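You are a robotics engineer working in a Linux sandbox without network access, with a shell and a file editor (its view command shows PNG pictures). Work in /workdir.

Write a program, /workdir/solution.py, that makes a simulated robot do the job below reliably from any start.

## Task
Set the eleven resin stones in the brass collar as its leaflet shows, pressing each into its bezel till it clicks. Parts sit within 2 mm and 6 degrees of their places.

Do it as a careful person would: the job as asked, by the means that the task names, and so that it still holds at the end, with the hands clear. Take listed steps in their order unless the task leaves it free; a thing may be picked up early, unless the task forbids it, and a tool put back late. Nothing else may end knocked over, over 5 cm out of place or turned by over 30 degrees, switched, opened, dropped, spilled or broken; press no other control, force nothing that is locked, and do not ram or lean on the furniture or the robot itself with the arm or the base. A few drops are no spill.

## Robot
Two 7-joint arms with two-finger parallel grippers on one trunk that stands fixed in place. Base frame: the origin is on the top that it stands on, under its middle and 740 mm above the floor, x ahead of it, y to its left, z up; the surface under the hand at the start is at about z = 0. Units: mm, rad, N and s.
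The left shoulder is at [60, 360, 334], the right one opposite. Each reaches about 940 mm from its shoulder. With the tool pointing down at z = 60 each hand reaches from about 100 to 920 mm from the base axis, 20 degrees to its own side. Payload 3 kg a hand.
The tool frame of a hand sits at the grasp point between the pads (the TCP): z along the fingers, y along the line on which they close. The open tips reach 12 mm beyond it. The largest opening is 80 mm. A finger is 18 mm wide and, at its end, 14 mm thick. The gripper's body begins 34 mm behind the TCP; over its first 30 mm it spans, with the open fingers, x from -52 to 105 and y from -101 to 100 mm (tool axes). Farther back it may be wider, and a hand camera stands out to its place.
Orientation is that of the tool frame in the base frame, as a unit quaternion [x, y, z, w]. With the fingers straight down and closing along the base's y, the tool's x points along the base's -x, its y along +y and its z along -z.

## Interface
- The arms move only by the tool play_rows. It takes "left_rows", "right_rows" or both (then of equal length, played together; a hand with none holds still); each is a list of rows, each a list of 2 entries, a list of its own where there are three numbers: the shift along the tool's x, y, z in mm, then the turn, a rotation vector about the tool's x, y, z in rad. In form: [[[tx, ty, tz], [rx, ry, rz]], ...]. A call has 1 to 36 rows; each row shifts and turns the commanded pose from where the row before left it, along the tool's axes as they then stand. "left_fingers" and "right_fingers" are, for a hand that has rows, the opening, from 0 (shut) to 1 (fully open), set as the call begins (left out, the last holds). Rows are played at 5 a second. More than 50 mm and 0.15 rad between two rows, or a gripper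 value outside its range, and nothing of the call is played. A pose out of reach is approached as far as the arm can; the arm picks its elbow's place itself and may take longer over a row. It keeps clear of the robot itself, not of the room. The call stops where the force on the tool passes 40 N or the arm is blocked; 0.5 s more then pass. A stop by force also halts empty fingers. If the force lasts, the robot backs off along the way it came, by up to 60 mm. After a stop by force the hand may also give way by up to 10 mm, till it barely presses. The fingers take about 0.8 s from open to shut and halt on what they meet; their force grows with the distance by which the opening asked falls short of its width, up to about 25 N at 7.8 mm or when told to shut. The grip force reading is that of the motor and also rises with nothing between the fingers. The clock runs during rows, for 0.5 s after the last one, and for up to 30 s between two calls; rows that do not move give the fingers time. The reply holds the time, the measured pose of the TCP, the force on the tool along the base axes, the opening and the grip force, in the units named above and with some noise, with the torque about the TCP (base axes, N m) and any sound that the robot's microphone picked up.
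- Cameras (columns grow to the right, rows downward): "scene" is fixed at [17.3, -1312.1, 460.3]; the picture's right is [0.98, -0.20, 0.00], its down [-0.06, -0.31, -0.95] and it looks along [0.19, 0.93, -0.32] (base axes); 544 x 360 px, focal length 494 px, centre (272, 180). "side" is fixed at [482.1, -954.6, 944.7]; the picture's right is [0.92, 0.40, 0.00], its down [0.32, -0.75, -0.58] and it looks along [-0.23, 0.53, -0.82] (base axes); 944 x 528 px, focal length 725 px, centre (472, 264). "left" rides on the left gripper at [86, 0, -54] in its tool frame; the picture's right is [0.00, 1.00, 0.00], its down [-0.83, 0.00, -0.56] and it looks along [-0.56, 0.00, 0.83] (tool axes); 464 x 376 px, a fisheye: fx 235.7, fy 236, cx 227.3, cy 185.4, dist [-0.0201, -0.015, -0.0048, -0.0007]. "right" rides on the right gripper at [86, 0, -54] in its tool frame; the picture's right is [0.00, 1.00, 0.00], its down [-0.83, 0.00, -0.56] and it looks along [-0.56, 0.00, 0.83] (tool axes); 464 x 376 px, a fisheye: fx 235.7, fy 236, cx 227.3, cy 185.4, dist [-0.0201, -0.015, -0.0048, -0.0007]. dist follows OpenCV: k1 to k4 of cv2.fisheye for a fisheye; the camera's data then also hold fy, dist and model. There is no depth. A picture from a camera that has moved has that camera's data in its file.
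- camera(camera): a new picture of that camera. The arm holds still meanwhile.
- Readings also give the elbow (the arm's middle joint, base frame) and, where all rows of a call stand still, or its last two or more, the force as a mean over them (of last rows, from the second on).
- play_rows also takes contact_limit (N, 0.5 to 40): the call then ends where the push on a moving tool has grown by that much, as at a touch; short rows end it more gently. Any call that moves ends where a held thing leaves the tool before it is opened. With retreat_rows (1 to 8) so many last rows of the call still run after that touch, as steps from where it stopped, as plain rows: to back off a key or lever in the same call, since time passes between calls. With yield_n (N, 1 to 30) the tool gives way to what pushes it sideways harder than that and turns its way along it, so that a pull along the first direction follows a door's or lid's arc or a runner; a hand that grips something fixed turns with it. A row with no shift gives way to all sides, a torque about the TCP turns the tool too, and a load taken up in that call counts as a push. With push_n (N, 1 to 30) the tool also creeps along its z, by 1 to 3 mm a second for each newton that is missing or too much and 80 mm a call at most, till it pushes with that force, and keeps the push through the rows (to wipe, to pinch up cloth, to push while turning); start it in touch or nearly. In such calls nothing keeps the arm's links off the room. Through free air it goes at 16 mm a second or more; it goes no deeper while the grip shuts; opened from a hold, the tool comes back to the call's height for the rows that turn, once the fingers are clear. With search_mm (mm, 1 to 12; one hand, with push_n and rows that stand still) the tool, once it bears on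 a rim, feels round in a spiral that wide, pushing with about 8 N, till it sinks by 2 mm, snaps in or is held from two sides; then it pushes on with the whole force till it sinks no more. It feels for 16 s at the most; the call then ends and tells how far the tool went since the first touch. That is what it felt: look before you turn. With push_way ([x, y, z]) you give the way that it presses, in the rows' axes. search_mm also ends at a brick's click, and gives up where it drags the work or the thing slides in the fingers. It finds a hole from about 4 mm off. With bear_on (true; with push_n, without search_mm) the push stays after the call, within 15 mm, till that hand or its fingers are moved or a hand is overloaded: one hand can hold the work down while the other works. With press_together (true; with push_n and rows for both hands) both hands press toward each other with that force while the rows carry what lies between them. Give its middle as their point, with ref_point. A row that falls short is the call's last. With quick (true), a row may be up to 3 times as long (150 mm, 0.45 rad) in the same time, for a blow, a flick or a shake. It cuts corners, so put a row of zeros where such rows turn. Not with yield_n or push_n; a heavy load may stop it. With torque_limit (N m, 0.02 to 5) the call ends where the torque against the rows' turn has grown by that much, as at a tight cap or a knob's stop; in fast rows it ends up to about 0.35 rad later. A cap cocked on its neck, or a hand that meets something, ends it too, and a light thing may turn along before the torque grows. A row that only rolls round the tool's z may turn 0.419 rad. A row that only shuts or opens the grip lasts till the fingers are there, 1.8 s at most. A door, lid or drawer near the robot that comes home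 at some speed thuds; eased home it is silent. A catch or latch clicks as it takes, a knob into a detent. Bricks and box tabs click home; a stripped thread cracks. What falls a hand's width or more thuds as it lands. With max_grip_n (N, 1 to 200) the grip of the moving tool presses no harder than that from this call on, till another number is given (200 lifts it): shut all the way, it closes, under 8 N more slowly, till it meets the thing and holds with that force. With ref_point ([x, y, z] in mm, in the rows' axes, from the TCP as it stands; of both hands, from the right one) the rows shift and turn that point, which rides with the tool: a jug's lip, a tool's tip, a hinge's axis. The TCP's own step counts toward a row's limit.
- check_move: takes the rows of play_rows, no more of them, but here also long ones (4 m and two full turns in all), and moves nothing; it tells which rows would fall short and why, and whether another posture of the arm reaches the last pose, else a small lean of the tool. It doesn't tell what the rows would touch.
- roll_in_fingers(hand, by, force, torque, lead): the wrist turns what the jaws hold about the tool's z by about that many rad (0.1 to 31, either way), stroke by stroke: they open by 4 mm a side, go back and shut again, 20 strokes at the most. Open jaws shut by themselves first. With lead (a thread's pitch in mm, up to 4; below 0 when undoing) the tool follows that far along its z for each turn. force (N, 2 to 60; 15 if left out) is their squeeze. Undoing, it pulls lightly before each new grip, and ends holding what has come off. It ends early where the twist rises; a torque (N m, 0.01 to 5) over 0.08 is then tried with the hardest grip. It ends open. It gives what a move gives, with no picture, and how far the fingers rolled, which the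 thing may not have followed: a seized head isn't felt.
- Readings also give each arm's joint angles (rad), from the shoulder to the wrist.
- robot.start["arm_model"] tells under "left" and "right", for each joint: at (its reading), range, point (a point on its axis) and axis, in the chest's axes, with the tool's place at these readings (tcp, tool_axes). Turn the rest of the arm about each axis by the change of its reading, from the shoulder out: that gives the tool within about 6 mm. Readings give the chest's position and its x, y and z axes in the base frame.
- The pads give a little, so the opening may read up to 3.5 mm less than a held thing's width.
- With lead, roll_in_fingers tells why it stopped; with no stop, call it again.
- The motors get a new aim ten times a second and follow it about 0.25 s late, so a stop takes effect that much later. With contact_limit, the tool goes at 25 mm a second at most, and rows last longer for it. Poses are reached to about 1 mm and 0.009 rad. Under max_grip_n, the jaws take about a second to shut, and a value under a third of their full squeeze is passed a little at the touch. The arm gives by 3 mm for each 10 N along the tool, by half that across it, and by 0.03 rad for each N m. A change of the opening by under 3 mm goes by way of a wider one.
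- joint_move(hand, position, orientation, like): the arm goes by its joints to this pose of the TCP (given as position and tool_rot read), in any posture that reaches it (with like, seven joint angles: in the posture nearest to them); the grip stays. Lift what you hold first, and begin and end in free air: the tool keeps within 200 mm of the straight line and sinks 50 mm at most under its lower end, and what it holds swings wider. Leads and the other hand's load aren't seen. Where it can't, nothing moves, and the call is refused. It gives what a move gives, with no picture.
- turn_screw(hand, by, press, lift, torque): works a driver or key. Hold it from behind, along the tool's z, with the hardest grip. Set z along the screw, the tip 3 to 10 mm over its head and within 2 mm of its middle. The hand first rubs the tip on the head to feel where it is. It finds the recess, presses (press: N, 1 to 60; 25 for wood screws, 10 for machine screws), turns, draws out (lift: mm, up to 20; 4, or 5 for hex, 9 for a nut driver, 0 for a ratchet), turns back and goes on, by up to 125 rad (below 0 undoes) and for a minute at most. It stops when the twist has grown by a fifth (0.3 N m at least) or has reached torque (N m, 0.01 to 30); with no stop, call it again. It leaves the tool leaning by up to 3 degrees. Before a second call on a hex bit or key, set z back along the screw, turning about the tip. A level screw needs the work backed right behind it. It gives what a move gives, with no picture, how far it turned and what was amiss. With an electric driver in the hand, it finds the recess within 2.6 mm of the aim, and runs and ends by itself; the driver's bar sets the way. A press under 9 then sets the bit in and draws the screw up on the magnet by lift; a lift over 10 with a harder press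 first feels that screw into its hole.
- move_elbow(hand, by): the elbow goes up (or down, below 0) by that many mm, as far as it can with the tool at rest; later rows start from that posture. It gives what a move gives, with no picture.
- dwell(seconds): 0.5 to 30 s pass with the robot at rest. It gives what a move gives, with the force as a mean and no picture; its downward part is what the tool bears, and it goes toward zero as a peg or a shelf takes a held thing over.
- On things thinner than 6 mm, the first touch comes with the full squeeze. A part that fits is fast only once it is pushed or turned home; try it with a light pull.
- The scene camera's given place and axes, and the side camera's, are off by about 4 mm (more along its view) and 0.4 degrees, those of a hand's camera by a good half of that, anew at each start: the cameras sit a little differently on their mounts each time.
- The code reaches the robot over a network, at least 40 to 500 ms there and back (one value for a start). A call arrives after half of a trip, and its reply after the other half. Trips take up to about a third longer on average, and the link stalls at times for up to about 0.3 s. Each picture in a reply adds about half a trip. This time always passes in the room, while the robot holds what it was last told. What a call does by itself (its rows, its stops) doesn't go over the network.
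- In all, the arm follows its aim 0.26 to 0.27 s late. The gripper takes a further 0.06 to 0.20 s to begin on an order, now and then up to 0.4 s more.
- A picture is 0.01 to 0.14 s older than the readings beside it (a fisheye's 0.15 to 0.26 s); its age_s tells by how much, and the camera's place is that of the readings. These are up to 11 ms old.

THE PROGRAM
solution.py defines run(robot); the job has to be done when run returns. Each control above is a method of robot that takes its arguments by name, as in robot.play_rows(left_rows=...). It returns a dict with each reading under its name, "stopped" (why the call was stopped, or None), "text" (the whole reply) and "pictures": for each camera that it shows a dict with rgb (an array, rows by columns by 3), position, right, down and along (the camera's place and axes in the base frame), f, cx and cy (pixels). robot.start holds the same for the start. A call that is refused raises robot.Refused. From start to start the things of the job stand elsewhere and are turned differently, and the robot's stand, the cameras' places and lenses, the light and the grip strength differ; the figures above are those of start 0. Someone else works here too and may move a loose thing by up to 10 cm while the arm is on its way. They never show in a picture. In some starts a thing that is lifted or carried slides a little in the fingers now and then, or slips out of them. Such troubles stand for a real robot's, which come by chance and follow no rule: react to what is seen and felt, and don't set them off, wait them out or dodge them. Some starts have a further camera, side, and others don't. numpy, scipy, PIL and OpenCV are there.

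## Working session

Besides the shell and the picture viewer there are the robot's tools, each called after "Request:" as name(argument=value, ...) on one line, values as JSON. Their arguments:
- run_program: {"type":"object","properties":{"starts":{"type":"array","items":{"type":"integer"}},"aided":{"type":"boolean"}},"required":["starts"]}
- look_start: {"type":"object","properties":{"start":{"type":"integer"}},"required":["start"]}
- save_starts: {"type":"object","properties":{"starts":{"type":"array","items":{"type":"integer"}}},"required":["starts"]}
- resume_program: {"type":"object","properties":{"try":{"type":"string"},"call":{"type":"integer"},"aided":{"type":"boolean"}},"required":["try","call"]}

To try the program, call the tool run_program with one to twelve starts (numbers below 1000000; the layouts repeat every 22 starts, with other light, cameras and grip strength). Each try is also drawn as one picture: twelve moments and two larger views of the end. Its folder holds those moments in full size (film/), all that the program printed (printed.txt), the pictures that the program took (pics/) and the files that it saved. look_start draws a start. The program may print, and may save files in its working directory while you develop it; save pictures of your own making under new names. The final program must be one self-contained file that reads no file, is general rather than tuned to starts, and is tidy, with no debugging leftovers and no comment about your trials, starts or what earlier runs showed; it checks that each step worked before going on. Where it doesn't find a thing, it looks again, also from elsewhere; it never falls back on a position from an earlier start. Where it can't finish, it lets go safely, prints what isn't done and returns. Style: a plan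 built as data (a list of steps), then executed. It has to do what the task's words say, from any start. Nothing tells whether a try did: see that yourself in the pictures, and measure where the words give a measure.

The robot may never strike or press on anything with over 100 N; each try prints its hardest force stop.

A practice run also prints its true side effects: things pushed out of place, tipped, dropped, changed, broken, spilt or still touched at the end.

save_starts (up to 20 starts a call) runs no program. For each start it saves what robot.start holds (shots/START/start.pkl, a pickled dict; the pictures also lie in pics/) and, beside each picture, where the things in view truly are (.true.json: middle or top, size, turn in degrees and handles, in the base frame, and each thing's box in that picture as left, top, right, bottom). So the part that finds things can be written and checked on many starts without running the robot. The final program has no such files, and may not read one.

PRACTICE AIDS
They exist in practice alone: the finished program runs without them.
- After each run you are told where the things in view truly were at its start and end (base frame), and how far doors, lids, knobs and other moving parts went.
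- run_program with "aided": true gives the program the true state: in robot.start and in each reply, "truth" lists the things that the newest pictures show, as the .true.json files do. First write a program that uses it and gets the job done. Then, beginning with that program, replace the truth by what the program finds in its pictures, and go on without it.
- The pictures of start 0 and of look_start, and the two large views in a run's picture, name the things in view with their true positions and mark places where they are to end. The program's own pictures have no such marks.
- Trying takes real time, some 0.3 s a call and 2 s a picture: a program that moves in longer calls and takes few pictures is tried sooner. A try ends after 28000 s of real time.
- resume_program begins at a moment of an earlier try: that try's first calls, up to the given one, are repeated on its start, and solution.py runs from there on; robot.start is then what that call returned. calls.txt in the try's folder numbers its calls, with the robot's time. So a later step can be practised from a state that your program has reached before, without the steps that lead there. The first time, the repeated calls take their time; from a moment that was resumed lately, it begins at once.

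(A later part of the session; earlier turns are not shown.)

```bash
cd /workdir; cat src/a_parts.py src/b_vision.py
```

```text
"""Set the eleven resin stones in the brass collar, in the order of its leaflet.

The right arm does the work and its hand camera does the looking. Lengths are in mm and angles
in degrees. A pose of the tool is (x, y, z, yaw, pitch, roll): all angles zero is fingers down,
closing along y, and pitch tilts the fingertips towards the side that carries the camera.
"""
import itertools
import re
from dataclasses import dataclass, replace
from functools import cache, cached_property

import cv2
import numpy as np
from scipy.ndimage import gaussian_filter1d, gaussian_laplace, map_coordinates
from scipy.optimize import least_squares
from scipy.spatial.transform import Rotation


class Setback(Exception):
    """A step did not go as intended."""


def wrap(angle, period=360.0):
    return (angle + period / 2) % period - period / 2


def heading(yaw):
    yaw = np.radians(yaw)
    return np.stack([np.cos(yaw), np.sin(yaw), 0 * yaw], axis=-1)


def spin(yaw):
    return np.array([heading(yaw), heading(yaw + 90), UP]).T


def length(vectors):
    return np.linalg.norm(vectors, axis=-1)


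def unit(vectors):
    return vectors / length(vectors)[..., None]


def at_height(points, z):
    return np.c_[points[:, :2], np.broadcast_to(z, len(points))]


UP = np.array([0.0, 0.0, 1.0])


# The stones and the collar ------------------------------------------------------------------

WALL = 8.0          # height of a stone's upright side
UPRIGHT, ON_SIDE, UPSIDE_DOWN = 0, 90, 180


@dataclass(frozen=True)
class Cut:
    """A kind of stone: half sizes a and b along its own x and y, no sides if it is domed."""
    name: str
    sides: int
    a: float
    b: float
    thickness: float
    hues: tuple         # the range of its hue
    tint: tuple         # weights of red, green and blue that set it off from other things
    lie: int = UPRIGHT  # its turn about its own x

    @cache
    def lying(self, lie):
        return replace(self, lie=lie)

    @property
    def oval(self):
        return self.a != self.b

    @property
    def period(self):
        """The turn that leaves the outline as it was, or None for a round stone."""
        if self.lie == ON_SIDE:
            return 360
        return 360 / self.sides if self.sides else 180 if self.oval else None

    @property
    def height(self):
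        return self.corners[:, 2].max()

    @property
    def least_relief(self):
        """The contrast, in per cent, that its facets or the highlight on its dome always give."""
        return 0.12 * self.sides if self.sides else 1.4

    def outline(self):
        if self.sides:
            turns = (np.arange(self.sides) + 0.5) * 360 / self.sides + 90 * (self.lie == ON_SIDE)
            return heading(turns) * self.a / np.cos(np.pi / self.sides)
        return heading(np.arange(0, 360, 12)) * [self.a, self.b, 0]

    @cached_property
    def corners(self):
        """Points that span the stone, taken from the spot on the ground under its middle."""
        slope = np.array([0, 0.4, 0.8, 1.45])
        layers = [(1, 0), (0.5, 1)] if self.sides else zip(np.cos(slope), np.sin(slope))
        layers = [(1, 0)] + [(scale, WALL + share * (self.thickness - WALL)) for scale, share in layers]
        points = np.vstack([at_height(scale * self.outline(), z - self.thickness / 2) for scale, z in layers])
        points = Rotation.from_euler("x", self.lie, degrees=True).apply(points)
        return points - points[:, 2].min() * UP

    @cached_property
    def crown(self):
        """The corners of the part that shows its colour: upright faces mostly mirror the ground."""
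        return at_height(self.corners, np.maximum(self.corners[:, 2], 0.55 * self.height))

    def width(self, yaw):
        """Width between fingers whose tool is turned by yaw against the stone."""
        return np.ptp(self.corners @ heading(yaw + 90))

    def rim(self, outside, count=30):
        """Points that far outside the outline, and the outward normals there."""
        if self.sides:
            reach = self.a * np.tan(np.pi / self.sides) * np.linspace(-0.7, 0.7, count // self.sides)
            turns = np.repeat(np.arange(self.sides) * 360 / self.sides, len(reach))
            normals = heading(turns)
            points = self.a * normals + np.tile(reach, self.sides)[:, None] * np.cross(UP, normals)
        else:
            points = self.outline()
            normals = unit(points / [self.a ** 2, self.b ** 2, 1])
        return points + outside * normals, normals


TEAL = Cut("teal", 0, 15.0, 11.0, 13.0, (160, 200), (-1.0, 0.5, 0.5))
ORANGE = Cut("orange", 4, 9.0, 9.0, 12.0, (14, 34), (1.0, -1.4, 0.4))
PURPLE = Cut("purple", 0, 11.5, 8.0, 13.0, (246, 310), (0.66, -1.1, 0.44))
RED = Cut("red", 0, 8.0, 8.0, 13.0, (-25, 14), (1.0, -1.2, 0.2))
BLUE = Cut("blue", 0, 10.5, 10.5, 13.0, (204, 244), (-0.5, -0.5, 1.0))
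GREEN = Cut("green", 6, 10.4, 10.4, 12.0, (90, 156), (-0.6, 1.0, -0.4))
CUTS = (TEAL, ORANGE, PURPLE, RED, BLUE, GREEN)


@dataclass(eq=False)
class Stone:
    cut: Cut
    foot: np.ndarray    # middle of its underside
    yaw: float
    match: float = 1.0  # how well its picture fits the cut, 0 to 1

    def corners(self):
        return self.cut.corners @ spin(self.yaw).T + self.foot

    def crown(self):
        return self.cut.crown @ spin(self.yaw).T + self.foot

    def among(self, others, within):
        """Whether one of the others is of the same cut and lies that near."""
        return any(other.cut.name == self.cut.name and length(other.foot - self.foot) < within
                   for other in others)


@dataclass(frozen=True)
class Bezel:
    cut: Cut
    x: float
    y: float

    def __str__(self):
        return ("middle " if self.y == 0 else "left " if self.y > 0 else "right ") + self.cut.name


# The collar's own frame: origin under the teal bezel at table height, x towards the clasp.
BEZELS = [Bezel(TEAL, 0.0, 0.0)] + [
    Bezel(cut, x, side * y)
    for cut, x, y in ((ORANGE, 10.15, 36.75), (PURPLE, 31.9, 65.65), (RED, 62.4, 81.8),
                      (BLUE, -32.1, 21.35), (GREEN, -10.8, 64.8))
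    for side in (1, -1)]
BOARD_TOP, SEAT, PLATE_TOP, RIM_TOP, PIN_TOP = 19.0, 23.0, 23.6, 26.3, 31.0
BOARD = (-69.5, 181.0, 125.0)                       # from x, to x, half width
OUTER_EDGE = (48.5, 100.9, 106.7)                   # ellipses: middle x, half length, half width
INNER_EDGE = (89.7, 70.0, 69.3)
PLATE_END = 81.0
NECK = np.array([67.0, 0.0, BOARD_TOP])             # bare board inside the collar
PINS = ((-55.0, 0.0), (-11.0, 88.7), (56.0, 107.7), (82.0, 88.0), (168.0, 0.0))
LEAFLET_FOOT, LEAFLET_SLOPE, LEAFLET_TOP = 187.0, 1.6, 270.0
BENCH_HALF_WIDTH, CLUTTER_TOP = 338.0, 55.0         # other people's things stand beyond the bench


def in_ellipse(x, y, ellipse, grow=0.0):
    middle, a, b = ellipse
    return np.hypot((x - middle) / (a + grow), y / (b + grow)) < 1


def on_plate(x, y):
    return in_ellipse(x, y, OUTER_EDGE) & ~in_ellipse(x, y, INNER_EDGE) & (x < PLATE_END)


def on_board(x, y, grow=0.0):
    return (x > BOARD[0] - grow) & (x < BOARD[1] + grow) & (np.abs(y) < BOARD[2] + grow)


def ground_height(x, y):
    """The height at which a loose stone rests there; it rides up on the edge of the plate."""
    ring = 6 * heading(np.arange(0, 360, 30))
    share = min(2 * on_plate(x + ring[:, 0], y + ring[:, 1]).mean(), 1)
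    return BOARD_TOP + share * (RIM_TOP - 1 - BOARD_TOP) if on_board(x, y, grow=3) else 0.0


def rim_lines():
    """Points along the tops of all the bezels' rims, and the normals there."""
    rims = [b.cut.rim(1.3 if b.cut.sides else 1.1) for b in BEZELS]
    points = np.vstack([rim + [b.x, b.y, RIM_TOP] for b, (rim, _) in zip(BEZELS, rims)])
    return points, np.vstack([normals for _, normals in rims])


def plate_lines():
    """Points along the two edges of the brass plate, and the normals that point off it."""
    points, normals = [], []
    for (middle, a, b), extent, sign in ((OUTER_EDGE, 103, 1), (INNER_EDGE, 74, -1)):
        ring = heading(180 + np.linspace(-extent, extent, 60))
        points.append(ring * [a, b, 0] + [middle, 0, PLATE_TOP])
        normals.append(sign * unit(ring * [b, a, 0]))
    return np.vstack(points), np.vstack(normals)


RIM_LINES, PLATE_LINES = rim_lines(), plate_lines()


@dataclass(frozen=True)
class Collar:
    origin: np.ndarray
    yaw: float

    def to_base(self, points):
        return np.asarray(points) @ spin(self.yaw).T + self.origin

    def to_own(self, points):
        return (np.asarray(points) - self.origin) @ spin(self.yaw)

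    def shifted(self, x, y, yaw):
        return Collar(self.origin + [x, y, 0], self.yaw + yaw)

    def seated(self, bezel):
        return Stone(bezel.cut, self.to_base([bezel.x, bezel.y, SEAT]), self.yaw)


# The hand -----------------------------------------------------------------------------------

TIP, PAD, FINGER, FULL_OPENING = 12.0, 9.0, 14.0, 80.0
LENS = np.array([86.0, 0.0, -54.0])


def axes_of(pose):
    return Rotation.from_euler("ZXY", pose[..., [3, 5, 4]] + [0, 0, 180], degrees=True).as_matrix()


def pose_of(position, quaternion):
    yaw, roll, pitch = Rotation.from_quat(quaternion).as_euler("ZXY", degrees=True)
    return np.r_[position, yaw, wrap(pitch - 180), roll]


def moved(pose, shift):
    return pose + np.r_[shift, 0, 0, 0]


def placing(in_tool, point, angles):
    """The pose with these angles that puts a point of the tool at a point of the room."""
    pose = np.insert(np.array(angles, float), [0, 0, 0], 0.0, axis=-1)
    pose[..., :3] = point - axes_of(pose) @ in_tool
    return pose


def shell(low, high, spacing):
    """Points over the faces of a box."""
    lines = [np.linspace(a, b, int(np.ceil((b - a) / spacing)) + 1) for a, b in zip(low, high)]
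    points = np.array(list(itertools.product(*lines)))
    return points[((points == low) | (points == high)).any(axis=1)]


def finger_points():
    """One shut finger: a straight tip, then a shank that slants outwards."""
    points = shell((-PAD, 0, -34), (PAD, FINGER, TIP), 4.6)
    points[:, 1] += np.clip(-6 - points[:, 2], 0, 20)
    return points


FINGER_POINTS = finger_points()
BODY_BOXES = (((-20, -101, -46), (20, 101, -34), 9), ((-31, -101, -90), (31, 101, -46), 14),
              ((-52, -17, -82), (-31, 17, -47), 9), ((-50, -50, -260), (50, 50, -110), 50))
CAMERA_POINTS = np.array([(x, y, z) for x, z in ((111, -66), (96, -49), (90, -84), (76, -69))
                          for y in (-12.5, 0, 12.5)])
BODY_POINTS = np.vstack([shell(*box) for box in BODY_BOXES] + [CAMERA_POINTS])
BODY_EDGES = np.vstack([shell(low, high, 36) for low, high, _ in BODY_BOXES[:3]] + [CAMERA_POINTS])


def fingers(opening):
    left = FINGER_POINTS + [0, opening / 2, 0]
    return left, left * [1, -1, 1]


# Looking ------------------------------------------------------------------------------------

class Shot:
    """A picture of the hand camera, with its colours balanced on the white body of the hand."""

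    def __init__(self, picture, pose, opening, mount):
        self.data = picture
        left, _, right = np.linalg.svd(np.array([picture[k] for k in ("right", "down", "along")]).T)
        self.given_axes = left @ right
        self.remount(mount)
        rgb = picture["rgb"].astype(np.float32)
        rows, columns = rgb.shape[:2]
        white = np.median(rgb[-20:, columns // 3:-columns // 3].reshape(-1, 3), axis=0) + 1
        self.rgb = rgb * np.clip(white.mean() / white, 0.9, 1.1).astype(np.float32)
        self.light = 255 * (self.rgb / 255) ** 2.2
        smooth = cv2.GaussianBlur(self.rgb, (0, 0), 0.7)
        self.hue = wrap(cv2.cvtColor(smooth, cv2.COLOR_RGB2HSV)[..., 0] - 150) + 150
        self.saturation = np.ptp(smooth, axis=2) / (smooth.max(axis=2) + 8)
        self.shares = smooth / (smooth.sum(axis=2, keepdims=True) + 15)
        self.free = self.unhidden(pose, opening)

    def remount(self, mount):
        """Correct the camera's place by a shift and a rotation vector in its own axes."""
        self.origin = np.array(self.data["position"]) + self.given_axes @ mount[:3]
        self.axes = self.given_axes @ Rotation.from_rotvec(mount[3:], degrees=True).as_matrix()

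    def bent(self, angle):
        return angle * np.polyval(np.r_[self.data["dist"][::-1], 1], angle ** 2)

    def project(self, points):
        local = (points - self.origin) @ self.axes
        radius = np.hypot(local[..., 0], local[..., 1]) + 1e-9
        scale = self.bent(np.minimum(np.arctan2(radius, local[..., 2]), 1.4)) / radius
        data = self.data
        return local[..., :2] * scale[..., None] * [data["f"], data["fy"]] + [data["cx"], data["cy"]]

    def locate(self, pixel, z):
        """The point at height z that shows at this pixel."""
        data = self.data
        offset = (pixel - [data["cx"], data["cy"]]) / [data["f"], data["fy"]]
        radius, angles = np.hypot(*offset) + 1e-9, np.linspace(0, 1.4, 400)
        angle = np.interp(radius, self.bent(angles), angles)
        ray = self.axes @ np.r_[offset / radius * np.sin(angle), np.cos(angle)]
        return self.origin + ray * (z - self.origin[2]) / min(ray[2], -0.05)

    def unhidden(self, pose, opening):
        """Mask of the pixels that show the room, not the hand or the lens's black border."""
        mask = np.zeros(self.hue.shape, np.uint8)
        cv2.circle(mask, (int(self.data["cx"]), int(self.data["cy"])), int(0.97 * self.data["f"]), 1, -1)
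        for part in (*fingers(opening), shell((-31, -101, -60), (31, 101, -34), 20)):
            pixels = self.project(part @ axes_of(pose).T + pose[:3])
            cv2.fillConvexPoly(mask, cv2.convexHull(pixels.astype(np.int32)), 0)
        return cv2.erode(mask, np.ones((9, 9), np.uint8), borderValue=0)

    def shows(self, pixels):
        return self.sample(self.free, pixels, order=0) > 0

    def faces(self, stone, obliquity=0.8):
        """Whether the picture shows all of the stone, and steeply enough to be trusted."""
        x, y, z = self.origin - stone.foot
        return np.hypot(x, y) < obliquity * z and self.shows(self.project(stone.corners())).mean() > 0.8

    def covers(self, stone, pixel, slack=3):
        """Whether the stone shows within slack of that pixel."""
        hull = cv2.convexHull(self.project(stone.corners()).astype(np.float32))
        return cv2.pointPolygonTest(hull, pixel.tolist(), True) > -slack

    @staticmethod
    def sample(image, pixels, order=1):
        return map_coordinates(image, [pixels[..., 1], pixels[..., 0]], order=order)

    def profiles(self, image, pixels, normals, reach):
        """The image's values along lines through the pixels, and the distances along them."""
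        steps = np.arange(-reach, reach + 0.1, 0.25)
        return self.sample(image, pixels[:, None] + steps[:, None] * normals[:, None]), steps


def half_level(profiles):
    """Where each profile falls from its first level to its last, in pixels from its middle."""
    first, last = profiles[:, :3].mean(axis=1), profiles[:, -3:].mean(axis=1)
    share = np.clip((profiles - last[:, None]) / (first - last + 1e-6)[:, None], 0, 1)
    return (share.sum(axis=1) - profiles.shape[1] / 2) * 0.25, first, last


def spot_collar(shot):
    """A rough place of the collar from the shape of its brass plate, or None."""
    cell, half = 3.0, 42
    cells = np.arange(-170, 171) * cell
    x, y = np.meshgrid(cells + shot.origin[0], cells + shot.origin[1], indexing="ij")
    pixels = shot.project(np.dstack([x, y, np.full_like(x, PLATE_TOP)]))
    hue, saturation = shot.sample(shot.hue, pixels, 0), shot.sample(shot.saturation, pixels)
    brass = (hue > 38) & (hue < 62) & (saturation > 0.42)
    bright = shot.sample(shot.rgb[..., 0], pixels)
    dark = (saturation < 0.25) & (bright < 100) & shot.shows(pixels)
    evidence = (brass * 1.0 - dark).astype(np.float32)
    u, v = np.meshgrid(*[np.arange(-half, half + 1) * cell] * 2, indexing="ij")
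    best = (0.45, None)
    for yaw in range(-180, 180, 4):
        own = np.dstack([u, v, 0 * u]) @ spin(yaw) + [OUTER_EDGE[0], 0, 0]
        plate = on_plate(own[..., 0], own[..., 1])
        ground = in_ellipse(own[..., 0], own[..., 1], OUTER_EDGE, 14) & ~plate
        pattern = (plate / plate.sum() - ground / ground.sum()).astype(np.float32) / 2
        scores = cv2.matchTemplate(evidence, pattern, cv2.TM_CCORR)
        i, j = np.unravel_index(scores.argmax(), scores.shape)
        if scores[i, j] > best[0]:
            middle = np.array([x[i + half, 0], y[0, j + half], 0])
            best = (scores[i, j], Collar(middle - OUTER_EDGE[0] * heading(yaw), yaw))
    return best[1]


def trace_collar(shot, collar, reach):
    """Find the collar's lines within reach (pixels) of where they should be.

    Returns the points of the collar that were seen, their pixels and the lines' normals there.
    """
    found = []
    for lines in (RIM_LINES, PLATE_LINES):
        own, outward = lines
        points = collar.to_base(own)
        pixels = shot.project(points)
        along = shot.project(collar.to_base(own + 0.1 * np.cross(UP, outward))) - pixels
        normals = unit(along[:, ::-1] * [-1, 1])
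        if lines is RIM_LINES:
            values, steps = shot.profiles(1 - shot.saturation, pixels, normals, reach + 2)
            base = np.maximum(values[:, :3].mean(axis=1), values[:, -3:].mean(axis=1))
            rise = values.max(axis=1) - base
            weights = np.clip(values - (base + 0.35 * rise)[:, None], 0, None)
            offsets = weights @ steps / (weights.sum(axis=1) + 1e-9)
            good = (base < 0.65) & (rise > 0.1)
        else:
            offsets, brass, board = half_level(shot.profiles(shot.rgb[..., 0], pixels, normals, reach + 2)[0])
            side_hidden = ((shot.origin - points) * (outward @ spin(collar.yaw).T)).sum(axis=1) < 10
            good = (brass > 1.5 * board) & side_hidden
        good &= shot.shows(pixels)
        found.append((own[good], (pixels + offsets[:, None] * normals)[good], normals[good]))
    return [np.vstack(part) for part in zip(*found)]


def fit_collar(shots, collar, reaches, mount=None):
    """Refine the collar's place and, if one is given, the camera's mount.

    Returns both, and the number of traced points in each picture that agree with the fit.
    """
    def apply(change):
        if mount is not None:
            for shot in shots:
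                shot.remount(mount + change[3:])
        return collar.shifted(*change[:3])

    def misses(change):
        trial = apply(change)
        parts = [((shot.project(trial.to_base(own)) - pixels) * normals).sum(axis=1)
                 for shot, (own, pixels, normals) in zip(shots, traces)]
        return np.concatenate(parts + [0.1 * change])

    change = np.zeros(3 if mount is None else 9)
    for reach in reaches:
        traces = [trace_collar(shot, apply(change), reach) for shot in shots]
        change = least_squares(misses, change, loss="soft_l1", f_scale=0.3).x
    agreeing = (np.abs(misses(change)[:-len(change)]) < 0.7).sum() / len(shots)
    return apply(change), None if mount is None else mount + change[3:], agreeing


def silhouette(pixels, count=48):
    """Points spread round the hull of the pixels, as weights of them, and their normals."""
    hull = cv2.convexHull(pixels.astype(np.float32), returnPoints=False).ravel()
    sides = pixels[np.roll(hull, -1)] - pixels[hull]
    ends = np.r_[0, np.cumsum(np.linalg.norm(sides, axis=1))]
    place = np.interp((np.arange(count) + 0.5) / count * ends[-1], ends, np.arange(len(ends)))
    side, weights = place.astype(int), np.zeros((count, len(pixels)))
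    weights[np.arange(count), hull[side]] = 1 - place % 1
    weights[np.arange(count), np.roll(hull, -1)[side]] += place % 1
    return weights, unit(sides[side, ::-1] * [1, -1])


def fit_stone(shot, stone, reaches=(3, 2, 2), slide=None):
    """Refine a stone's place and turn on its outline in the picture; its height is kept.

    A stone between the pads can only move along slide, and only its two free ends count.
    """
    corners = stone.cut.crown if slide is None else stone.cut.corners
    mix = np.array(stone.cut.tint, np.float32)
    tint, tinge = shot.light @ mix, shot.rgb @ mix / (shot.rgb.sum(axis=2) + 15)

    def changed(change):
        if slide is not None:
            return Stone(stone.cut, stone.foot + change[0] * slide, stone.yaw)
        return Stone(stone.cut, stone.foot + [*change[:2], 0], stone.yaw + change[2])

    def pixels_at(change):
        trial = changed(change)
        return shot.project(corners @ spin(trial.yaw).T + trial.foot)

    def misses(change):
        gaps = ((weights @ pixels_at(change) - edges) * normals).sum(axis=1) + change[3]
        return np.r_[gaps[sharp], change * [0.01, 0.01, 0.02, 0.1]]

    change = np.zeros(4)
    for reach in reaches:
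        weights, normals = silhouette(pixels_at(change))
        if slide is not None:
            weights, normals = (part[np.abs(normals[:, 1]) > 0.75] for part in (weights, normals))
        expected = weights @ pixels_at(change) + change[3] * normals
        values, steps = shot.profiles(tint, expected, normals, reach + 3)
        shares, _ = shot.profiles(tinge, expected, normals, reach + 3)
        fall = -gaussian_filter1d(shares, 3, axis=1, order=1)[:, 12:-12]
        steepest = fall.argmax(axis=1) + 12
        window = np.take_along_axis(values, steepest[:, None] + np.arange(-11, 12), axis=1)
        edges = expected + (steps[steepest] + half_level(window)[0])[:, None] * normals
        sharp = fall.max(axis=1) > 0.004
        change = least_squares(misses, change, loss="cauchy", f_scale=0.4).x
    return replace(changed(change), match=(np.abs(misses(change)[:-4]) < 0.8).sum() / len(sharp))


def patches(shot, cut):
    """The hulls of the picture's patches of that stone's colour, at a weak and a strong level."""
    tinge = (shot.shares @ cut.tint) * (shot.hue > cut.hues[0]) * (shot.hue < cut.hues[1])
    for level in (0.08, 0.125):
        mask = (tinge > level).astype(np.uint8)
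        for operation in (cv2.MORPH_CLOSE, cv2.MORPH_OPEN):
            mask = cv2.morphologyEx(mask, operation, np.ones((3, 3), np.uint8))
        contours, _ = cv2.findContours(mask, cv2.RETR_EXTERNAL, cv2.CHAIN_APPROX_NONE)
        yield from (cv2.convexHull(c)[:, 0].astype(np.float32) for c in contours if cv2.contourArea(c) > 15)


def stone_from_patch(shot, cut, hull, floor):
    """The stone, lying at that height, that would give this patch; None if the size is wrong."""
    moments = cv2.moments(hull)
    middle = np.array([moments["m10"], moments["m01"]]) / moments["m00"]
    foot = shot.locate(middle, floor + 0.62 * cut.height) - 0.62 * cut.height * UP
    ways = heading(np.arange(0, 360, 10))[:, :2].T
    guesses = [Stone(cut, foot, yaw) for yaw in np.arange(0, cut.period or 1, 7.5)]

    def unlikeness(stone):
        excess = (shot.project(stone.crown()) @ ways).max(axis=0) - (hull @ ways).max(axis=0)
        return np.std(excess + np.roll(excess, 18))

    guess = min(guesses, key=unlikeness)
    area = cv2.contourArea(cv2.convexHull(shot.project(guess.crown()).astype(np.float32)))
    if not 0.45 < moments["m00"] / area < 1.8:
        return None
    turns = (0, 180) if cut.lie == ON_SIDE else (0,)
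    fits = [fit_stone(shot, replace(guess, yaw=guess.yaw + turn)) for turn in turns]
    return max(fits, key=lambda stone: stone.match)


def relief(shot, stone):
    """The contrast of facets and highlights on a stone's top, in per cent; its underside has none."""
    cut, grey = stone.cut, shot.rgb.mean(axis=2)
    rings = np.vstack([scale * cut.rim(0)[0] for scale in np.linspace(0.1, 0.6 if cut.sides else 0.72, 12)])
    pixels = shot.project(at_height(rings, cut.thickness) @ spin(stone.yaw).T + stone.foot)
    bends = shot.sample(gaussian_laplace(grey, 1.1), pixels)
    glints = np.clip(np.median(bends) - bends, 0, None)
    return 100 * np.sqrt(np.mean(glints ** 2)) / (shot.sample(grey, pixels).mean() + 10)


def likeliest_stone(shot, cut, hull, floor):
    """The stone that gives this patch: lying flat, unless it clearly fits better on its side."""
    stone = stone_from_patch(shot, cut, hull, floor)
    match = stone.match if stone else 0.0
    toppled = stone_from_patch(shot, cut.lying(ON_SIDE), hull, floor) if match < 0.85 else None
    if toppled and toppled.match > max(0.6, match + 0.12):
        return toppled
    return stone if match > 0.4 else None


def way_up(shot, stone):
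    """The same stone, but upside down if a close picture from above shows its plain underside."""
    close = shot.faces(stone, obliquity=0.45) and length(shot.origin - stone.foot) < 175
    clear = close and stone.cut.lie == UPRIGHT and stone.match > 0.7
    if clear and relief(shot, stone) < stone.cut.least_relief:
        return fit_stone(shot, replace(stone, cut=stone.cut.lying(UPSIDE_DOWN)))
    return stone


def find_stones(shot, collar, known=()):
    """The stones on and round the board that this picture shows, other than the known ones."""
    def place(pixel, floor):
        return collar.to_own(shot.locate(pixel, collar.origin[2] + floor + 6))[:2]

    stones = []
    for cut in CUTS:
        for hull in patches(shot, cut):
            middle = hull.mean(axis=0)
            settled = [*known, *(stone for stone in stones if stone.match > 0.85)]
            if any(stone.cut.name == cut.name and shot.covers(stone, middle) for stone in settled):
                continue
            floor = ground_height(*place(middle, 0.0))
            if floor:
                floor = max(ground_height(*place(middle, PLATE_TOP)), BOARD_TOP)
            x, y = place(middle, floor)
            if -280 < x < LEAFLET_FOOT + 15 and abs(y) < BENCH_HALF_WIDTH + 5:
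                stone = likeliest_stone(shot, cut, hull, collar.origin[2] + floor)
                stones += [stone] if stone else []
    stones.sort(key=lambda stone: -stone.match)
    return [stone for k, stone in enumerate(stones) if not stone.among(stones[:k], 12)]
```

```bash
cd /workdir; cat src/c_plan.py
```

```text
# Room for the hand --------------------------------------------------------------------------

SHOULDER = np.array([60.0, -360.0, 334.0])
MOST_TWIST = 108.0
LEAST_SPAN = ((45, 58), (215.0, 233.0))     # shoulder to wrist, by twist: the wrist bulges on one side
COLUMNS = (((66.0, -354.0), 99.0), ((0.0, 0.0), 80.0))      # keep-outs: arm's foot, camera pole
FINGER_LEEWAY = 8.0                                 # the fingers may come this much closer to them
MARGINS = (4, 2, 1, 0)
TRAVEL_HEIGHT = 50.0                                # of the fingertips on their way
CARRY_HEIGHT, CLEARANCE = 20.0, 7.0                 # of a carried stone: over the mat, over things
TIPPED = 49.0                                       # the pitch to which the hand turns a stone over
OVERHEAD = 160.0                                    # height of the camera for a look from above


def bearing_of(point):
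    return np.degrees(np.arctan2(point[..., 1] - SHOULDER[1], point[..., 0] - SHOULDER[0]))


def twist_of(pose):
    """The tool's yaw against the direction in which the arm points."""
    return wrap(pose[..., 3] - bearing_of(pose))


def line(start, end, step):
    """Poses from start to end, at most step apart, turning the way that the wrist allows."""
    change = end - start
    change[3] = bearing_of(end) + twist_of(end) - bearing_of(start) - twist_of(start)
    count = int(max(length(change[:3]) / step, np.abs(change[3:]).sum() / 8)) + 1
    return start + np.linspace(0, 1, count + 1)[:, None] * change


def chain(poses, step):
    return np.vstack([poses[0]] + [line(a, b, step)[1:] for a, b in zip(poses, poses[1:])])


def carried(points, poses):
    """Points of the tool's frame in the base frame, for each of the poses."""
    return points @ axes_of(poses).transpose(0, 2, 1) + poses[:, None, :3]


def wrist_spans(poses):
    """Distances from the shoulder to the wrist joint, with the elbow up."""
    along = axes_of(poses)[:, :, 2]
    flange = poses[:, :3] - 207 * along - SHOULDER
    wrist = flange - 88 * heading(bearing_of(poses))
    for _ in range(4):
        span, way = length(wrist)[:, None], unit(wrist)
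        bend = np.arccos(np.clip((span ** 2 + 393 ** 2 - 327 ** 2) / (2 * 393 * span), -1, 1)) + 0.21
        forearm = way * np.cos(bend) - unit(UP - way * way[:, 2:]) * np.sin(bend)
        wrist = flange - 88 * unit(forearm - along * (forearm * along).sum(axis=1)[:, None])
    return length(wrist)


def leeway(poses, opening):
    """How far each pose is from the limits of the robot itself."""
    tips = [(x, side * (opening / 2 + FINGER), TIP) for x in (-PAD, PAD) for side in (-1, 1)]
    twists = twist_of(poses)
    rooms = [wrist_spans(poses) - np.interp(twists, *LEAST_SPAN), MOST_TWIST - np.abs(twists)]
    for own, extra in ((np.array(tips), FINGER_LEEWAY), (BODY_EDGES, 0.0)):
        points = carried(own, poses)[..., :2]
        rooms += [length(points - centre).min(axis=1) - radius + extra for centre, radius in COLUMNS]
    return np.min(rooms, axis=0)


class Terrain:
    """A height map, in the collar's frame, of all that the hand has to keep clear of."""
    CORNER, SIZE = np.array([-330, -520]), (760, 1040)

    def __init__(self, collar, stones):
        self.collar, self.stones = collar, stones
        x, y = np.ogrid[tuple(slice(c, c + n) for c, n in zip(self.CORNER, self.SIZE))]
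        heights = np.zeros(self.SIZE)
        heights[(np.abs(x - 133) < 14) & (np.abs(y) < 148)] = 7             # the board's brackets
        heights[on_board(x, y)] = BOARD_TOP
        heights[in_ellipse(x, y, INNER_EDGE, 9) & ~in_ellipse(x, y, INNER_EDGE)] = PLATE_TOP
        heights[on_plate(x, y)] = RIM_TOP
        for pin_x, pin_y in PINS:
            heights[np.hypot(x - pin_x, np.abs(y) - pin_y) < 2.6] = PIN_TOP
        heights = np.maximum(heights, CLUTTER_TOP * (np.abs(y) > BENCH_HALF_WIDTH))
        heights = np.maximum(heights, np.minimum((x - LEAFLET_FOOT) * LEAFLET_SLOPE, LEAFLET_TOP))
        heights = heights.astype(np.float32)
        for stone in stones:
            corners = collar.to_own(stone.corners())
            cells = np.round(corners[:, 1::-1] - self.CORNER[::-1]).astype(np.int32)
            for level in corners[:, 2].max() - np.array([5.1, 3.4, 1.7]):
                cv2.fillConvexPoly(heights, cv2.convexHull(cells[corners[:, 2] > level]), level + 1.7)
        self.grown = {m: cv2.dilate(heights, cv2.getStructuringElement(cv2.MORPH_ELLIPSE, (2 * m + 1,) * 2))
                      for m in (*MARGINS, 7)}

    def gap(self, points, margin):
        """Least height of the points over the map, with everything on it widened by margin."""
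        own = self.collar.to_own(points)
        cells = np.clip(np.round(own[..., :2] - self.CORNER).astype(int), 0, np.subtract(self.SIZE, 1))
        return (own[..., 2] - self.grown[margin][cells[..., 0], cells[..., 1]]).min(axis=-1)

    def admitted(self, poses, opening, margin, load=None, least_leeway=None):
        """At which of the poses there is room for the hand and its load (in the tool's frame)."""
        good = leeway(poses, opening) > (margin if least_leeway is None else least_leeway)
        parts = [(np.vstack(fingers(opening)), margin, 0.3),
                 (BODY_POINTS, 7 if margin > 2 else 4, 1.5 + margin / 2)]
        for own, widening, least in parts + ([] if load is None else [(load, margin // 2, -0.6)]):
            chosen = np.flatnonzero(good)
            for first in range(0, len(chosen), 500):
                batch = chosen[first:first + 500]
                good[batch] = self.gap(carried(own, poses[batch]), widening) > least
        return good

    def admits(self, poses, *args, **options):
        return self.admitted(np.atleast_2d(poses), *args, **options).all()

    def gates(self, pose, opening, load):
        """The pose itself, and poses nearby by way of which the hand can leave it."""
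        steps = ((0, 25), (35, 10), (-50, 20), (60, 0), (80, 30), (-100, 40))
        gates = [moved(pose, out * heading(bearing_of(pose)) + up * UP) for out, up in steps]
        righted = np.r_[gates[0][:4], 25, 0]
        least = min(leeway(pose[None], opening)[0] - 2, -4)
        return [pose] + [gate for gate in (*gates, righted)
                         if self.admits(line(pose, gate, 8)[1:], opening, 0, load, least_leeway=least)]

    def routes(self, start, end, opening, load):
        """Ways between two poses above the work, the shortest first."""
        firsts, lasts = self.gates(start, opening, load), self.gates(end, opening, load)
        hubs = [[]] + [[np.r_[SHOULDER[:2] + 275 * heading(b)[:2], 95, b, 30, 0]] for b in (-30, 0, 30, 60)]
        ways = [[a, *hub, b] for a in firsts for hub in hubs for b in lasts]
        for way in sorted(ways, key=lambda w: length(np.diff([start, *w, end], axis=0)[:, :3]).sum()):
            if all(self.admits(line(a, b, 8)[1:], opening, 4, load) for a, b in zip(way, way[1:])):
                yield [*way, end]

    def lowered(self, way, opening, load):
        """The same way, but no higher than the hand and its load need to be, with gentle slopes."""
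        poses = chain(way, 5)
        rooms = [carried(load, poses)[..., 2].min(axis=1) - self.collar.origin[2] - CARRY_HEIGHT,
                 self.gap(carried(np.vstack([*fingers(opening), load]), poses), 7) - CLEARANCE,
                 self.gap(carried(BODY_POINTS, poses), 7) - 2 * CLEARANCE]
        covered = np.r_[0, np.cumsum(length(np.diff(poses[:, :2], axis=0)))]
        slopes = 0.7 * np.clip(np.abs(covered - covered[:, None]) - 8, 0, None)
        poses[:, 2] = np.minimum(poses[:, 2], (poses[:, 2] - np.min(rooms, axis=0) - slopes).max(axis=1))
        kept = [way[0]]
        for pose, following in zip(poses[1:], poses[2:]):
            if len(line(kept[-1], following, 16)) > 2:
                kept.append(pose)
        return [*kept[1:], poses[-1]]


# Ways to meet a stone -----------------------------------------------------------------------

def slant(pose, lean):
    """The shift that lifts the hand by 1 mm, along its own axis (lean 1) or upright (lean 0)."""
    along = axes_of(pose)[:, 2]
    return UP + lean * along * [1, 1, 0] / along[2]


class Approach:
    def raised(self, stone, rise):
        pose = self.pose(stone)
        return pose + np.multiply.outer(rise, np.r_[slant(pose, self.lean), 0, 0, 0])

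    def descent(self, stone, collar):
        """Poses from the height at which the hand travels down to the stone."""
        top = max(collar.origin[2] + TRAVEL_HEIGHT - stone.foot[2] - self.height, 20)
        return self.raised(stone, np.array([top] + [r for r in (31, 22, 15, 9, 4, self.lowest) if r < top]))


@dataclass(frozen=True)
class Grip(Approach):
    turn: float             # the tool's yaw against the stone's
    pitch: float
    lean: float = 1.0
    play: float = 4.0       # between each open finger and the stone
    height: float = 3.8     # of the pads' lower corner over the stone's foot
    lowest: float = 0.0     # the hand may stay this far above its pose
    least_margin: int = 2

    def opening(self, stone):
        return stone.cut.width(self.turn) + 2 * self.play

    def pose(self, stone):
        """The pads' lower corners go just behind the stone's middle, or ahead of it to turn it over."""
        yaw, pitch = stone.yaw + self.turn, np.radians(self.pitch)
        edge, lead = (PAD, -5.5) if pitch < 0 else (-PAD, min(PAD, 1.1 / np.tan(pitch + 0.01)))
        corner = stone.foot + self.height * UP + lead * heading(yaw)
        return placing([edge, 0, TIP], corner, (yaw, self.pitch, 0))

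    def work(self, stone):
        return [self.pose(stone)]

    def load(self, stone):
        """The stone's corners in the tool's frame, once it is held."""
        pose = self.pose(stone)
        return (stone.corners() - pose[:3]) @ axes_of(pose)

    def fits(self, stone, terrain, margin):
        """Whether there is room on the whole way down, with open fingers and with the stone."""
        poses, opening = self.descent(stone, terrain.collar), self.opening(stone)
        shut = opening - 2 * self.play
        return (terrain.admits(poses, opening, margin) and terrain.admits(poses[-1], shut, margin)
                and terrain.admits(poses[:-1], shut, margin, self.load(stone)))


@dataclass(frozen=True, eq=False)
class Drag(Approach):
    """The corner of one open finger bears on the stone's top and slides it along."""
    offset: np.ndarray      # the tool's pose, its position taken from the stone's foot
    shift: np.ndarray
    height: float
    lean: float
    lowest = 0.0
    least_margin = 1

    def opening(self, stone):
        return FULL_OPENING

    def pose(self, stone):
        return moved(self.offset, stone.foot)

    def work(self, stone):
        return [moved(self.pose(stone), shift - 2 * UP) for shift in (0, self.shift)]

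    def fits(self, stone, terrain, margin):
        poses = self.descent(stone, terrain.collar)
        poses = np.vstack([line(pose, moved(pose, self.shift), 6) for pose in poses])
        return terrain.admits(poses, FULL_OPENING, margin, least_leeway=-4)


def square_turns(cut):
    """The tool's yaws against a stone at which the pads lie flat on its sides."""
    if cut.period is None:
        return np.arange(-180.0, 180.0, 10.0)
    return wrap(np.arange(0, 360, cut.period) + (90 if cut.sides else 0))


def ranked(grips, stone, terrain, margins):
    """The grips that fit, the handiest and roomiest first."""
    poses = np.array([grip.raised(stone, grip.lowest) for grip in grips])
    hopeful = terrain.admitted(poses, min(grip.opening(stone) for grip in grips), min(margins))
    options = [(abs(grip.pitch - 25) / 5 + (twist / 45) ** 2 + 1 - grip.lean + 10 / (margin + 1), k, margin)
               for k, (grip, twist) in enumerate(zip(grips, twist_of(poses))) if hopeful[k]
               for margin in margins]
    for _, k, margin in sorted(options):
        if hopeful[k] and grips[k].fits(stone, terrain, margin):
            hopeful[k] = False
            yield grips[k]


def setting_grip(target, terrain, pitch):
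    """The best way to bring a stone, held at that pitch, down into its bezel, or None."""
    grips = [Grip(turn, pitch, lean=0.0, play=1.5, lowest=1.5) for turn in square_turns(target.cut)]
    return next(ranked(grips, target, terrain, MARGINS), None)


def pulling_grip(target, terrain):
    """The roomiest way to take hold of a stone that sits in its bezel, or None."""
    kinds = ([Grip(turn, 25, lean=0.0, play=play, height=4.8) for turn in square_turns(target.cut)]
             for play in (4.0, 3.0, 2.0))
    return next((grip for grips in kinds for grip in ranked(grips, target, terrain, (4, 2, 1))), None)


def direct_grips(stone, target, terrain, margins):
    """Grips from which the stone can go straight into its bezel."""
    grips = [Grip(turn, pitch, lean) for turn in square_turns(stone.cut)
             for pitch in (25, 30, 35) for lean in (1.0, 0.0)]
    settable = cache(lambda pitch: setting_grip(target, terrain, pitch))
    if stone.cut.lie == UPRIGHT and not on_plate(*terrain.collar.to_own(stone.foot)[:2]):
        yield from (grip for grip in ranked(grips, stone, terrain, margins) if settable(grip.pitch))


def rough_grips(stone, terrain, tight=True):
    """Any grips that get the stone off an awkward place, roomy ones first, high ones on the board."""
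    either_way = stone.cut.oval or stone.cut.lie == ON_SIDE
    turns = np.arange(-180.0, 180.0, 90.0) if either_way else square_turns(stone.cut)
    kinds = [(4.0, 3.0, (4,)), (3.0, 3.0, (4, 2) if tight else (4,))]       # play, height, margins
    if tight and on_board(*terrain.collar.to_own(stone.foot)[:2]):
        kinds += [(3.0, 5.5, (4, 2)), (2.0, 6.5, (1,))]
    for play, height, margins in kinds:
        grips = [Grip(turn, pitch, lean, play, height, least_margin=min(2, *margins)) for turn in turns
                 for pitch in (0, 10, 20, 25, 30, 35, 40, 44) for lean in (1.0, 0.0)]
        yield from ranked(grips, stone, terrain, margins)


def tipping_grips(stone, terrain, margins=(4, 2)):
    """Grips that turn a stone from its side onto its foot, or from its top onto its side."""
    if stone.cut.lie == UPRIGHT:
        return ()
    if stone.cut.lie == ON_SIDE:
        return ranked([Grip(90.0, -10, lean=0.0, height=3.0)], stone, terrain, margins)
    turns = (-90, 90) if stone.cut.oval else square_turns(stone.cut)
    grips = ranked([Grip(turn, -32, lean=0.0, height=2.0) for turn in turns], stone, terrain, margins)
    return (grip for grip in grips if abs(twist_of(grip.pose(stone))) > 50)    # else the wrist is at its end


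def open_spots(collar):
    """Places on the mat beside the board, where the hand has room to turn any way."""
    return collar.to_base([(x, side * y, 0) for x in range(-20, 81, 20) for y in range(165, 270, 20)
                           for side in (-1, 1)])


def resting_places(cut, grip, near, terrain):
    """Where near that point, and how turned, a stone held by that grip can be put down."""
    def awkwardness(spot):
        crowding = sum(max(0, 70 - length(spot - other.foot)) for other in terrain.stones)
        return length(spot - near) / 10 + crowding

    for spot in sorted(open_spots(terrain.collar), key=awkwardness):
        for twist in sorted(range(-80, 81, 20), key=abs):
            placed = Stone(cut, spot, bearing_of(spot) + twist - grip.turn)
            if grip.fits(placed, terrain, 4):
                yield placed


def bearing_down(poses, terrain):
    """Those of the poses that leave room for the open hand when it sinks under its own push."""
    return poses[terrain.admitted(moved(poses, -2.5 * UP), FULL_OPENING, 2, least_leeway=-3)]


def fingertip_poses(stone, terrain):
    """Poses that put the corner of one open finger on the stone's top, the best first."""
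    outward = heading(bearing_of(stone.foot))
    angles = np.array(list(itertools.product(
        np.arange(-100, 101, 5) + bearing_of(stone.foot), np.arange(10, 58, 2.5), range(-15, 16, 3))))
    poses, costs = [], []
    for side, (inset, off_top) in itertools.product((-1, 1), ((3, 0), (0, 0), (0, 0.25 * stone.cut.b))):
        top = stone.foot + stone.cut.height * UP + off_top * outward
        corner = [-PAD, side * (FULL_OPENING / 2 + FINGER - inset), TIP]
        trials = bearing_down(placing(corner, top, angles), terrain)
        tilts = np.abs(trials[:, 5]) / 8 + np.abs(trials[:, 4] - 30) / 20
        poses.extend(trials)
        costs.extend(off_top - inset + tilts - np.minimum(leeway(trials, FULL_OPENING), 8))
    return np.array(poses)[np.argsort(costs)][::1 + len(poses) // 250]


def slides(stone, poses, terrain):
    """The shifts that are free for the stone, those of the poses that can follow, and the cost."""
    def snags(shift, margin):
        return (terrain.gap((outline + shift)[:, None], margin) < 0).sum()

    outline = at_height(silhouette(stone.corners()[:, :2], 36)[0] @ stone.corners(), stone.foot[2] + 2)
    hemmed_in = on_board(*terrain.collar.to_own(stone.foot)[:2])
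    for way in heading(np.arange(0, 360, 15)):
        able, worst = poses, 0
        for distance in range(4, 161, 4):
            shift = distance * way
            worst = max(worst, snags(shift, 0 if hemmed_in or distance <= 8 else 4))
            if not len(able) or worst > snags(0, 0) + 4 * hemmed_in:
                break
            if distance % 8 == 0:
                able = moved(bearing_down(moved(able, shift), terrain), -shift)
            if distance % 16 == 0 and len(able):
                yield shift, able, distance + 15 * worst


def drags(stone, terrain):
    """Drags that end where the stone can be gripped, then those that bring it nearer to that."""
    def ways(shift, poses):
        options = (Drag(moved(pose, -stone.foot), shift, stone.cut.height, lean)
                   for pose in poses[:12] for lean in (1.0, 0.0))
        return itertools.islice((drag for drag in options if drag.fits(stone, terrain, 2)), 3)

    def remoteness(slide):
        return length(open_spots(terrain.collar) - stone.foot - slide[0]).min()

    free = sorted(slides(stone, fingertip_poses(stone, terrain), terrain), key=lambda slide: slide[2])
    for shift, poses, _ in free:
        if any(rough_grips(replace(stone, foot=stone.foot + shift), terrain, tight=False)):
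            yield from ways(shift, poses)
    for shift, poses, _ in sorted(free, key=remoteness):
        yield from ways(shift, poses)


def viewpoints(point, terrain):
    """Poses that give a close look at a point."""
    for distance, pitch, twist in itertools.product((55, 85, 120, 170), (25, 35, 45), (0, -30, 30, -70, 70)):
        pose = placing([0, 0, distance], point + 19 * UP, (bearing_of(point) + twist, pitch, 0))
        if terrain.admits(pose, FULL_OPENING, 4, least_leeway=10):
            yield pose


def overhead_views(point, twist, opening, terrain):
    """Poses that put the camera straight above a point, with that twist if there is room."""
    lens = np.r_[point[:2], terrain.collar.origin[2] + OVERHEAD]
    for pitch, turn in itertools.product((25, 35), (twist, 0, -45, 45, -90, 90)):
        pose = placing(LENS, lens, (bearing_of(point) + np.clip(turn, -90, 90), pitch, 0))
        if terrain.admits(pose, opening, 4):
            yield pose
```

```bash
cd /workdir; cat src/d_arm.py; cat src/z_dev.py; cat build.sh
```

```text
# The arm ------------------------------------------------------------------------------------

REST = [[0.0, 0.0, 0.0], [0.0, 0.0, 0.0]]
MOST_ROWS = 36


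def rows_along(poses):
    back = axes_of(poses[:-1]).transpose(0, 2, 1)
    shifts = back @ np.diff(poses[:, :3], axis=0)[..., None]
    turns = Rotation.from_matrix(back @ axes_of(poses[1:])).as_rotvec()
    return np.stack([shifts[..., 0], turns], axis=1).tolist()


class Arm:
    """The right arm. Every move is reckoned from the pose that was last measured."""

    def __init__(self, robot):
        self.robot, self.reading = robot, dict(robot.start)
        self.mount = np.zeros(6)
        self.sounds = []            # of stones that click in ("snap") or come free ("pop")

    @property
    def pose(self):
        return pose_of(self.reading["right_position"], self.reading["right_tool_rot"])

    @property
    def gap(self):
        return self.reading["right_finger_gap"]

    @property
    def swivel(self):
        """The turn of the upper arm about itself, in rad; zero with the elbow on top."""
        return self.reading["right_joint angles"][2]

    def note(self, reply):
        """Keep a reply's readings; returns why the call was stopped, if it was."""
        self.reading.update(reply)
        self.sounds += re.findall("snap|pop", str(reply.get("heard")))
        return reply.get("stopped")

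    def play(self, rows, opening=None, **options):
        if opening is not None:
            options["right_fingers"] = float(np.clip(opening / FULL_OPENING, 0, 1))
        for first in range(0, len(rows), MOST_ROWS):
            stop = self.note(self.robot.play_rows(right_rows=rows[first:first + MOST_ROWS], **options))
            if stop:
                return stop
        return None

    def reaches(self, *poses):
        rows = rows_along(chain([self.pose, *poses], 45))
        coarse = rows if len(rows) <= MOST_ROWS else rows_along(np.array([self.pose, *poses]))
        self.note(self.robot.check_move(right_rows=coarse))
        return "fall short" not in self.reading["text"]

    def go(self, *poses, step=35.0, opening=None):
        """Move through free air."""
        stop = self.play(rows_along(chain([self.pose, *poses], step)) + [REST], opening)
        miss = length(self.pose[:3] - poses[-1][:3])
        if stop or miss > 10:
            raise Setback(stop or f"the arm stopped {miss:.0f} mm short")
        if length(self.reading["right_wrist_force"]) > 10:
            raise Setback("the hand has met something")

    def go_by_joints(self, pose, like):
        position, orientation = pose[:3].tolist(), Rotation.from_matrix(axes_of(pose)).as_quat().tolist()
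        self.note(self.robot.joint_move(hand="right", position=position, orientation=orientation, like=like))
        if length(self.pose[:3] - pose[:3]) > 10:
            raise Setback("the arm did not get to its usual posture")

    def move_elbow(self, by):
        self.note(self.robot.move_elbow(hand="right", by=by))

    def settle(self, pose, tolerance=0.8):
        """Work off the small error that friction leaves."""
        for _ in range(4):
            miss = pose - self.pose
            if np.abs(miss[:3]).max() < tolerance and np.abs(wrap(miss[3:])).max() < 2 * tolerance:
                return
            self.go(pose)

    def feel(self, pose, limit=4.0, step=0.8):
        """Creep towards a pose; True if the hand touched something on the way."""
        return bool(self.play(rows_along(line(self.pose, pose, step)) + [REST], contact_limit=limit))

    def push(self, force, rows=(REST,) * 4, **options):
        """Bear straight down through the rows."""
        way = -UP @ axes_of(self.pose)
        return self.play(list(rows), push_n=force, push_way=way.tolist(), **options)

    def slide(self, shift, force):
        """Move slowly sideways while bearing down, for as long as the hand keeps its height."""
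        self.push(force)
        for pose in line(self.pose, moved(self.pose, shift), 11)[1:]:
            rows = rows_along(line(self.pose, np.r_[pose[:2], self.pose[2], pose[3:]], 1.3))
            if self.push(force, rows) or self.pose[2] < pose[2] - 2:
                return

    def weight(self):
        """What the hand bears, in N."""
        self.note(self.robot.dwell(seconds=3))
        return -self.reading["right_mean force"][2]

    def set_fingers(self, opening):
        self.play([REST] * 4, opening)

    def shot(self):
        self.play([REST])
        self.note(self.robot.camera(camera="right"))
        return Shot(self.reading["pictures"]["right"], self.pose, self.gap, self.mount)

    def park_left(self, *points):
        pose = pose_of(self.reading["left_position"], self.reading["left_tool_rot"])
        for point in points:
            count = int(length(point - pose[:3]) / 40) + 1
            shift = (point - pose[:3]) @ axes_of(pose) / count
            self.note(self.robot.play_rows(left_rows=[[shift.tolist(), REST[1]]] * count))
            pose[:3] = point


# ---- development harness
import pickle as _pickle, re as _re, time as _time, traceback as _tb
_LOG = []; _PICS = []; _TRUTH = {}
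np.set_printoptions(suppress=True, linewidth=200, precision=1)
def dbg(*a):
    _LOG.append(" ".join(f"{x:.2f}" if isinstance(x, float) else str(x) for x in a))
def dbg_stone(tag, s):
    T = [t for t in _TRUTH.get("now") or [] if t["name"].endswith("stone") and s.cut.name in t["name"]]
    if T:
        t = min(T, key=lambda t: length(np.array(t["centre"]) - s.foot))
        dy = wrap(s.yaw - t["yaw"] - (90 if s.cut.name in ("teal", "purple", "green") else 0), s.cut.period) if s.cut.period else 0.0
        dbg(tag, s.cut.name, s.foot, "minus truth", s.foot - t["centre"] + [0, 0, 6], float(dy), s.match, *(["lie", s.cut.lie, "tilt", t["tilt"]] if s.cut.lie or t["tilt"] > 4 else []))
    else: dbg(tag, s.cut.name, s.foot, float(s.yaw), s.match)
class _Proxy:
    def __init__(s, robot):
        s.r = robot; s.start = robot.start; s.Refused = robot.Refused; s.n = 0; s.last = dict(robot.start)
    def __getattr__(s, name):
        def call(**kw):
            s.n += 1
            try: r = getattr(s.r, name)(**kw)
            except s.r.Refused as e:
                _LOG.append(f"  #{s.n} {name} REFUSED {e}"); raise
            k = {a.replace("right_", ""): (len(v) if a.endswith("rows") else round(v, 2) if isinstance(v, float) else v) for a, v in kw.items() if a not in ("push_way", "position", "orientation", "like", "hand")}
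            t = " ".join(f"{a}={v}" for a, v in k.items())
            if name == "camera":
                p = dict(r["pictures"][kw["camera"]]); p.update(tcp=s.last["right_position"], quat=s.last["right_tool_rot"], gap=s.last["right_finger_gap"], truth=r.get("truth"), call=s.n)
                _PICS.append(p); _LOG.append(f"  #{s.n} picture {len(_PICS) - 1}"); _TRUTH["now"] = r.get("truth")
            elif name == "check_move":
                if "fall short" in r["text"]: _LOG.append(f"  #{s.n} check {r['text'][:200]}")
            else:
                s.last.update(r)
                extra = [l[:300] for l in r["text"].split("\n") if not _re.match(r"(left_|right_|chest|clock|right joints|left joints|stops so far|hardest press)", l)]
                _LOG.append(f"  #{s.n} {t} t{r['clock']:.0f} {pose_of(r['right_position'], r['right_tool_rot'])} F{np.array(r.get('right_mean force', r['right_wrist_force']))} g{r['right_finger_gap']} q3 {r['right_joint angles'][2]:.1f} Q{np.array(r['right_joint angles'])} {' | '.join(extra)}")
            return r
        return call
_run = run
def run(robot):
    t0 = _time.time()
    try: _run(_Proxy(robot))
    except Exception:
        _LOG.append(_tb.format_exc()); print(_tb.format_exc()[-600:])
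    finally:
        _LOG.append(f"real time {_time.time() - t0:.0f}")
        open("log.txt", "w").write("\n".join(_LOG) + "\n"); _pickle.dump(_PICS, open("pics.pkl", "wb"))
#!/bin/bash
cd /workdir
if [ "$1" = final ]; then cat src/[a-e]_*.py | grep -v '#DBG' > solution.py; else cat src/[a-e]_*.py src/z_dev.py > solution.py; fi
python -c "import solution" && wc -l solution.py
```

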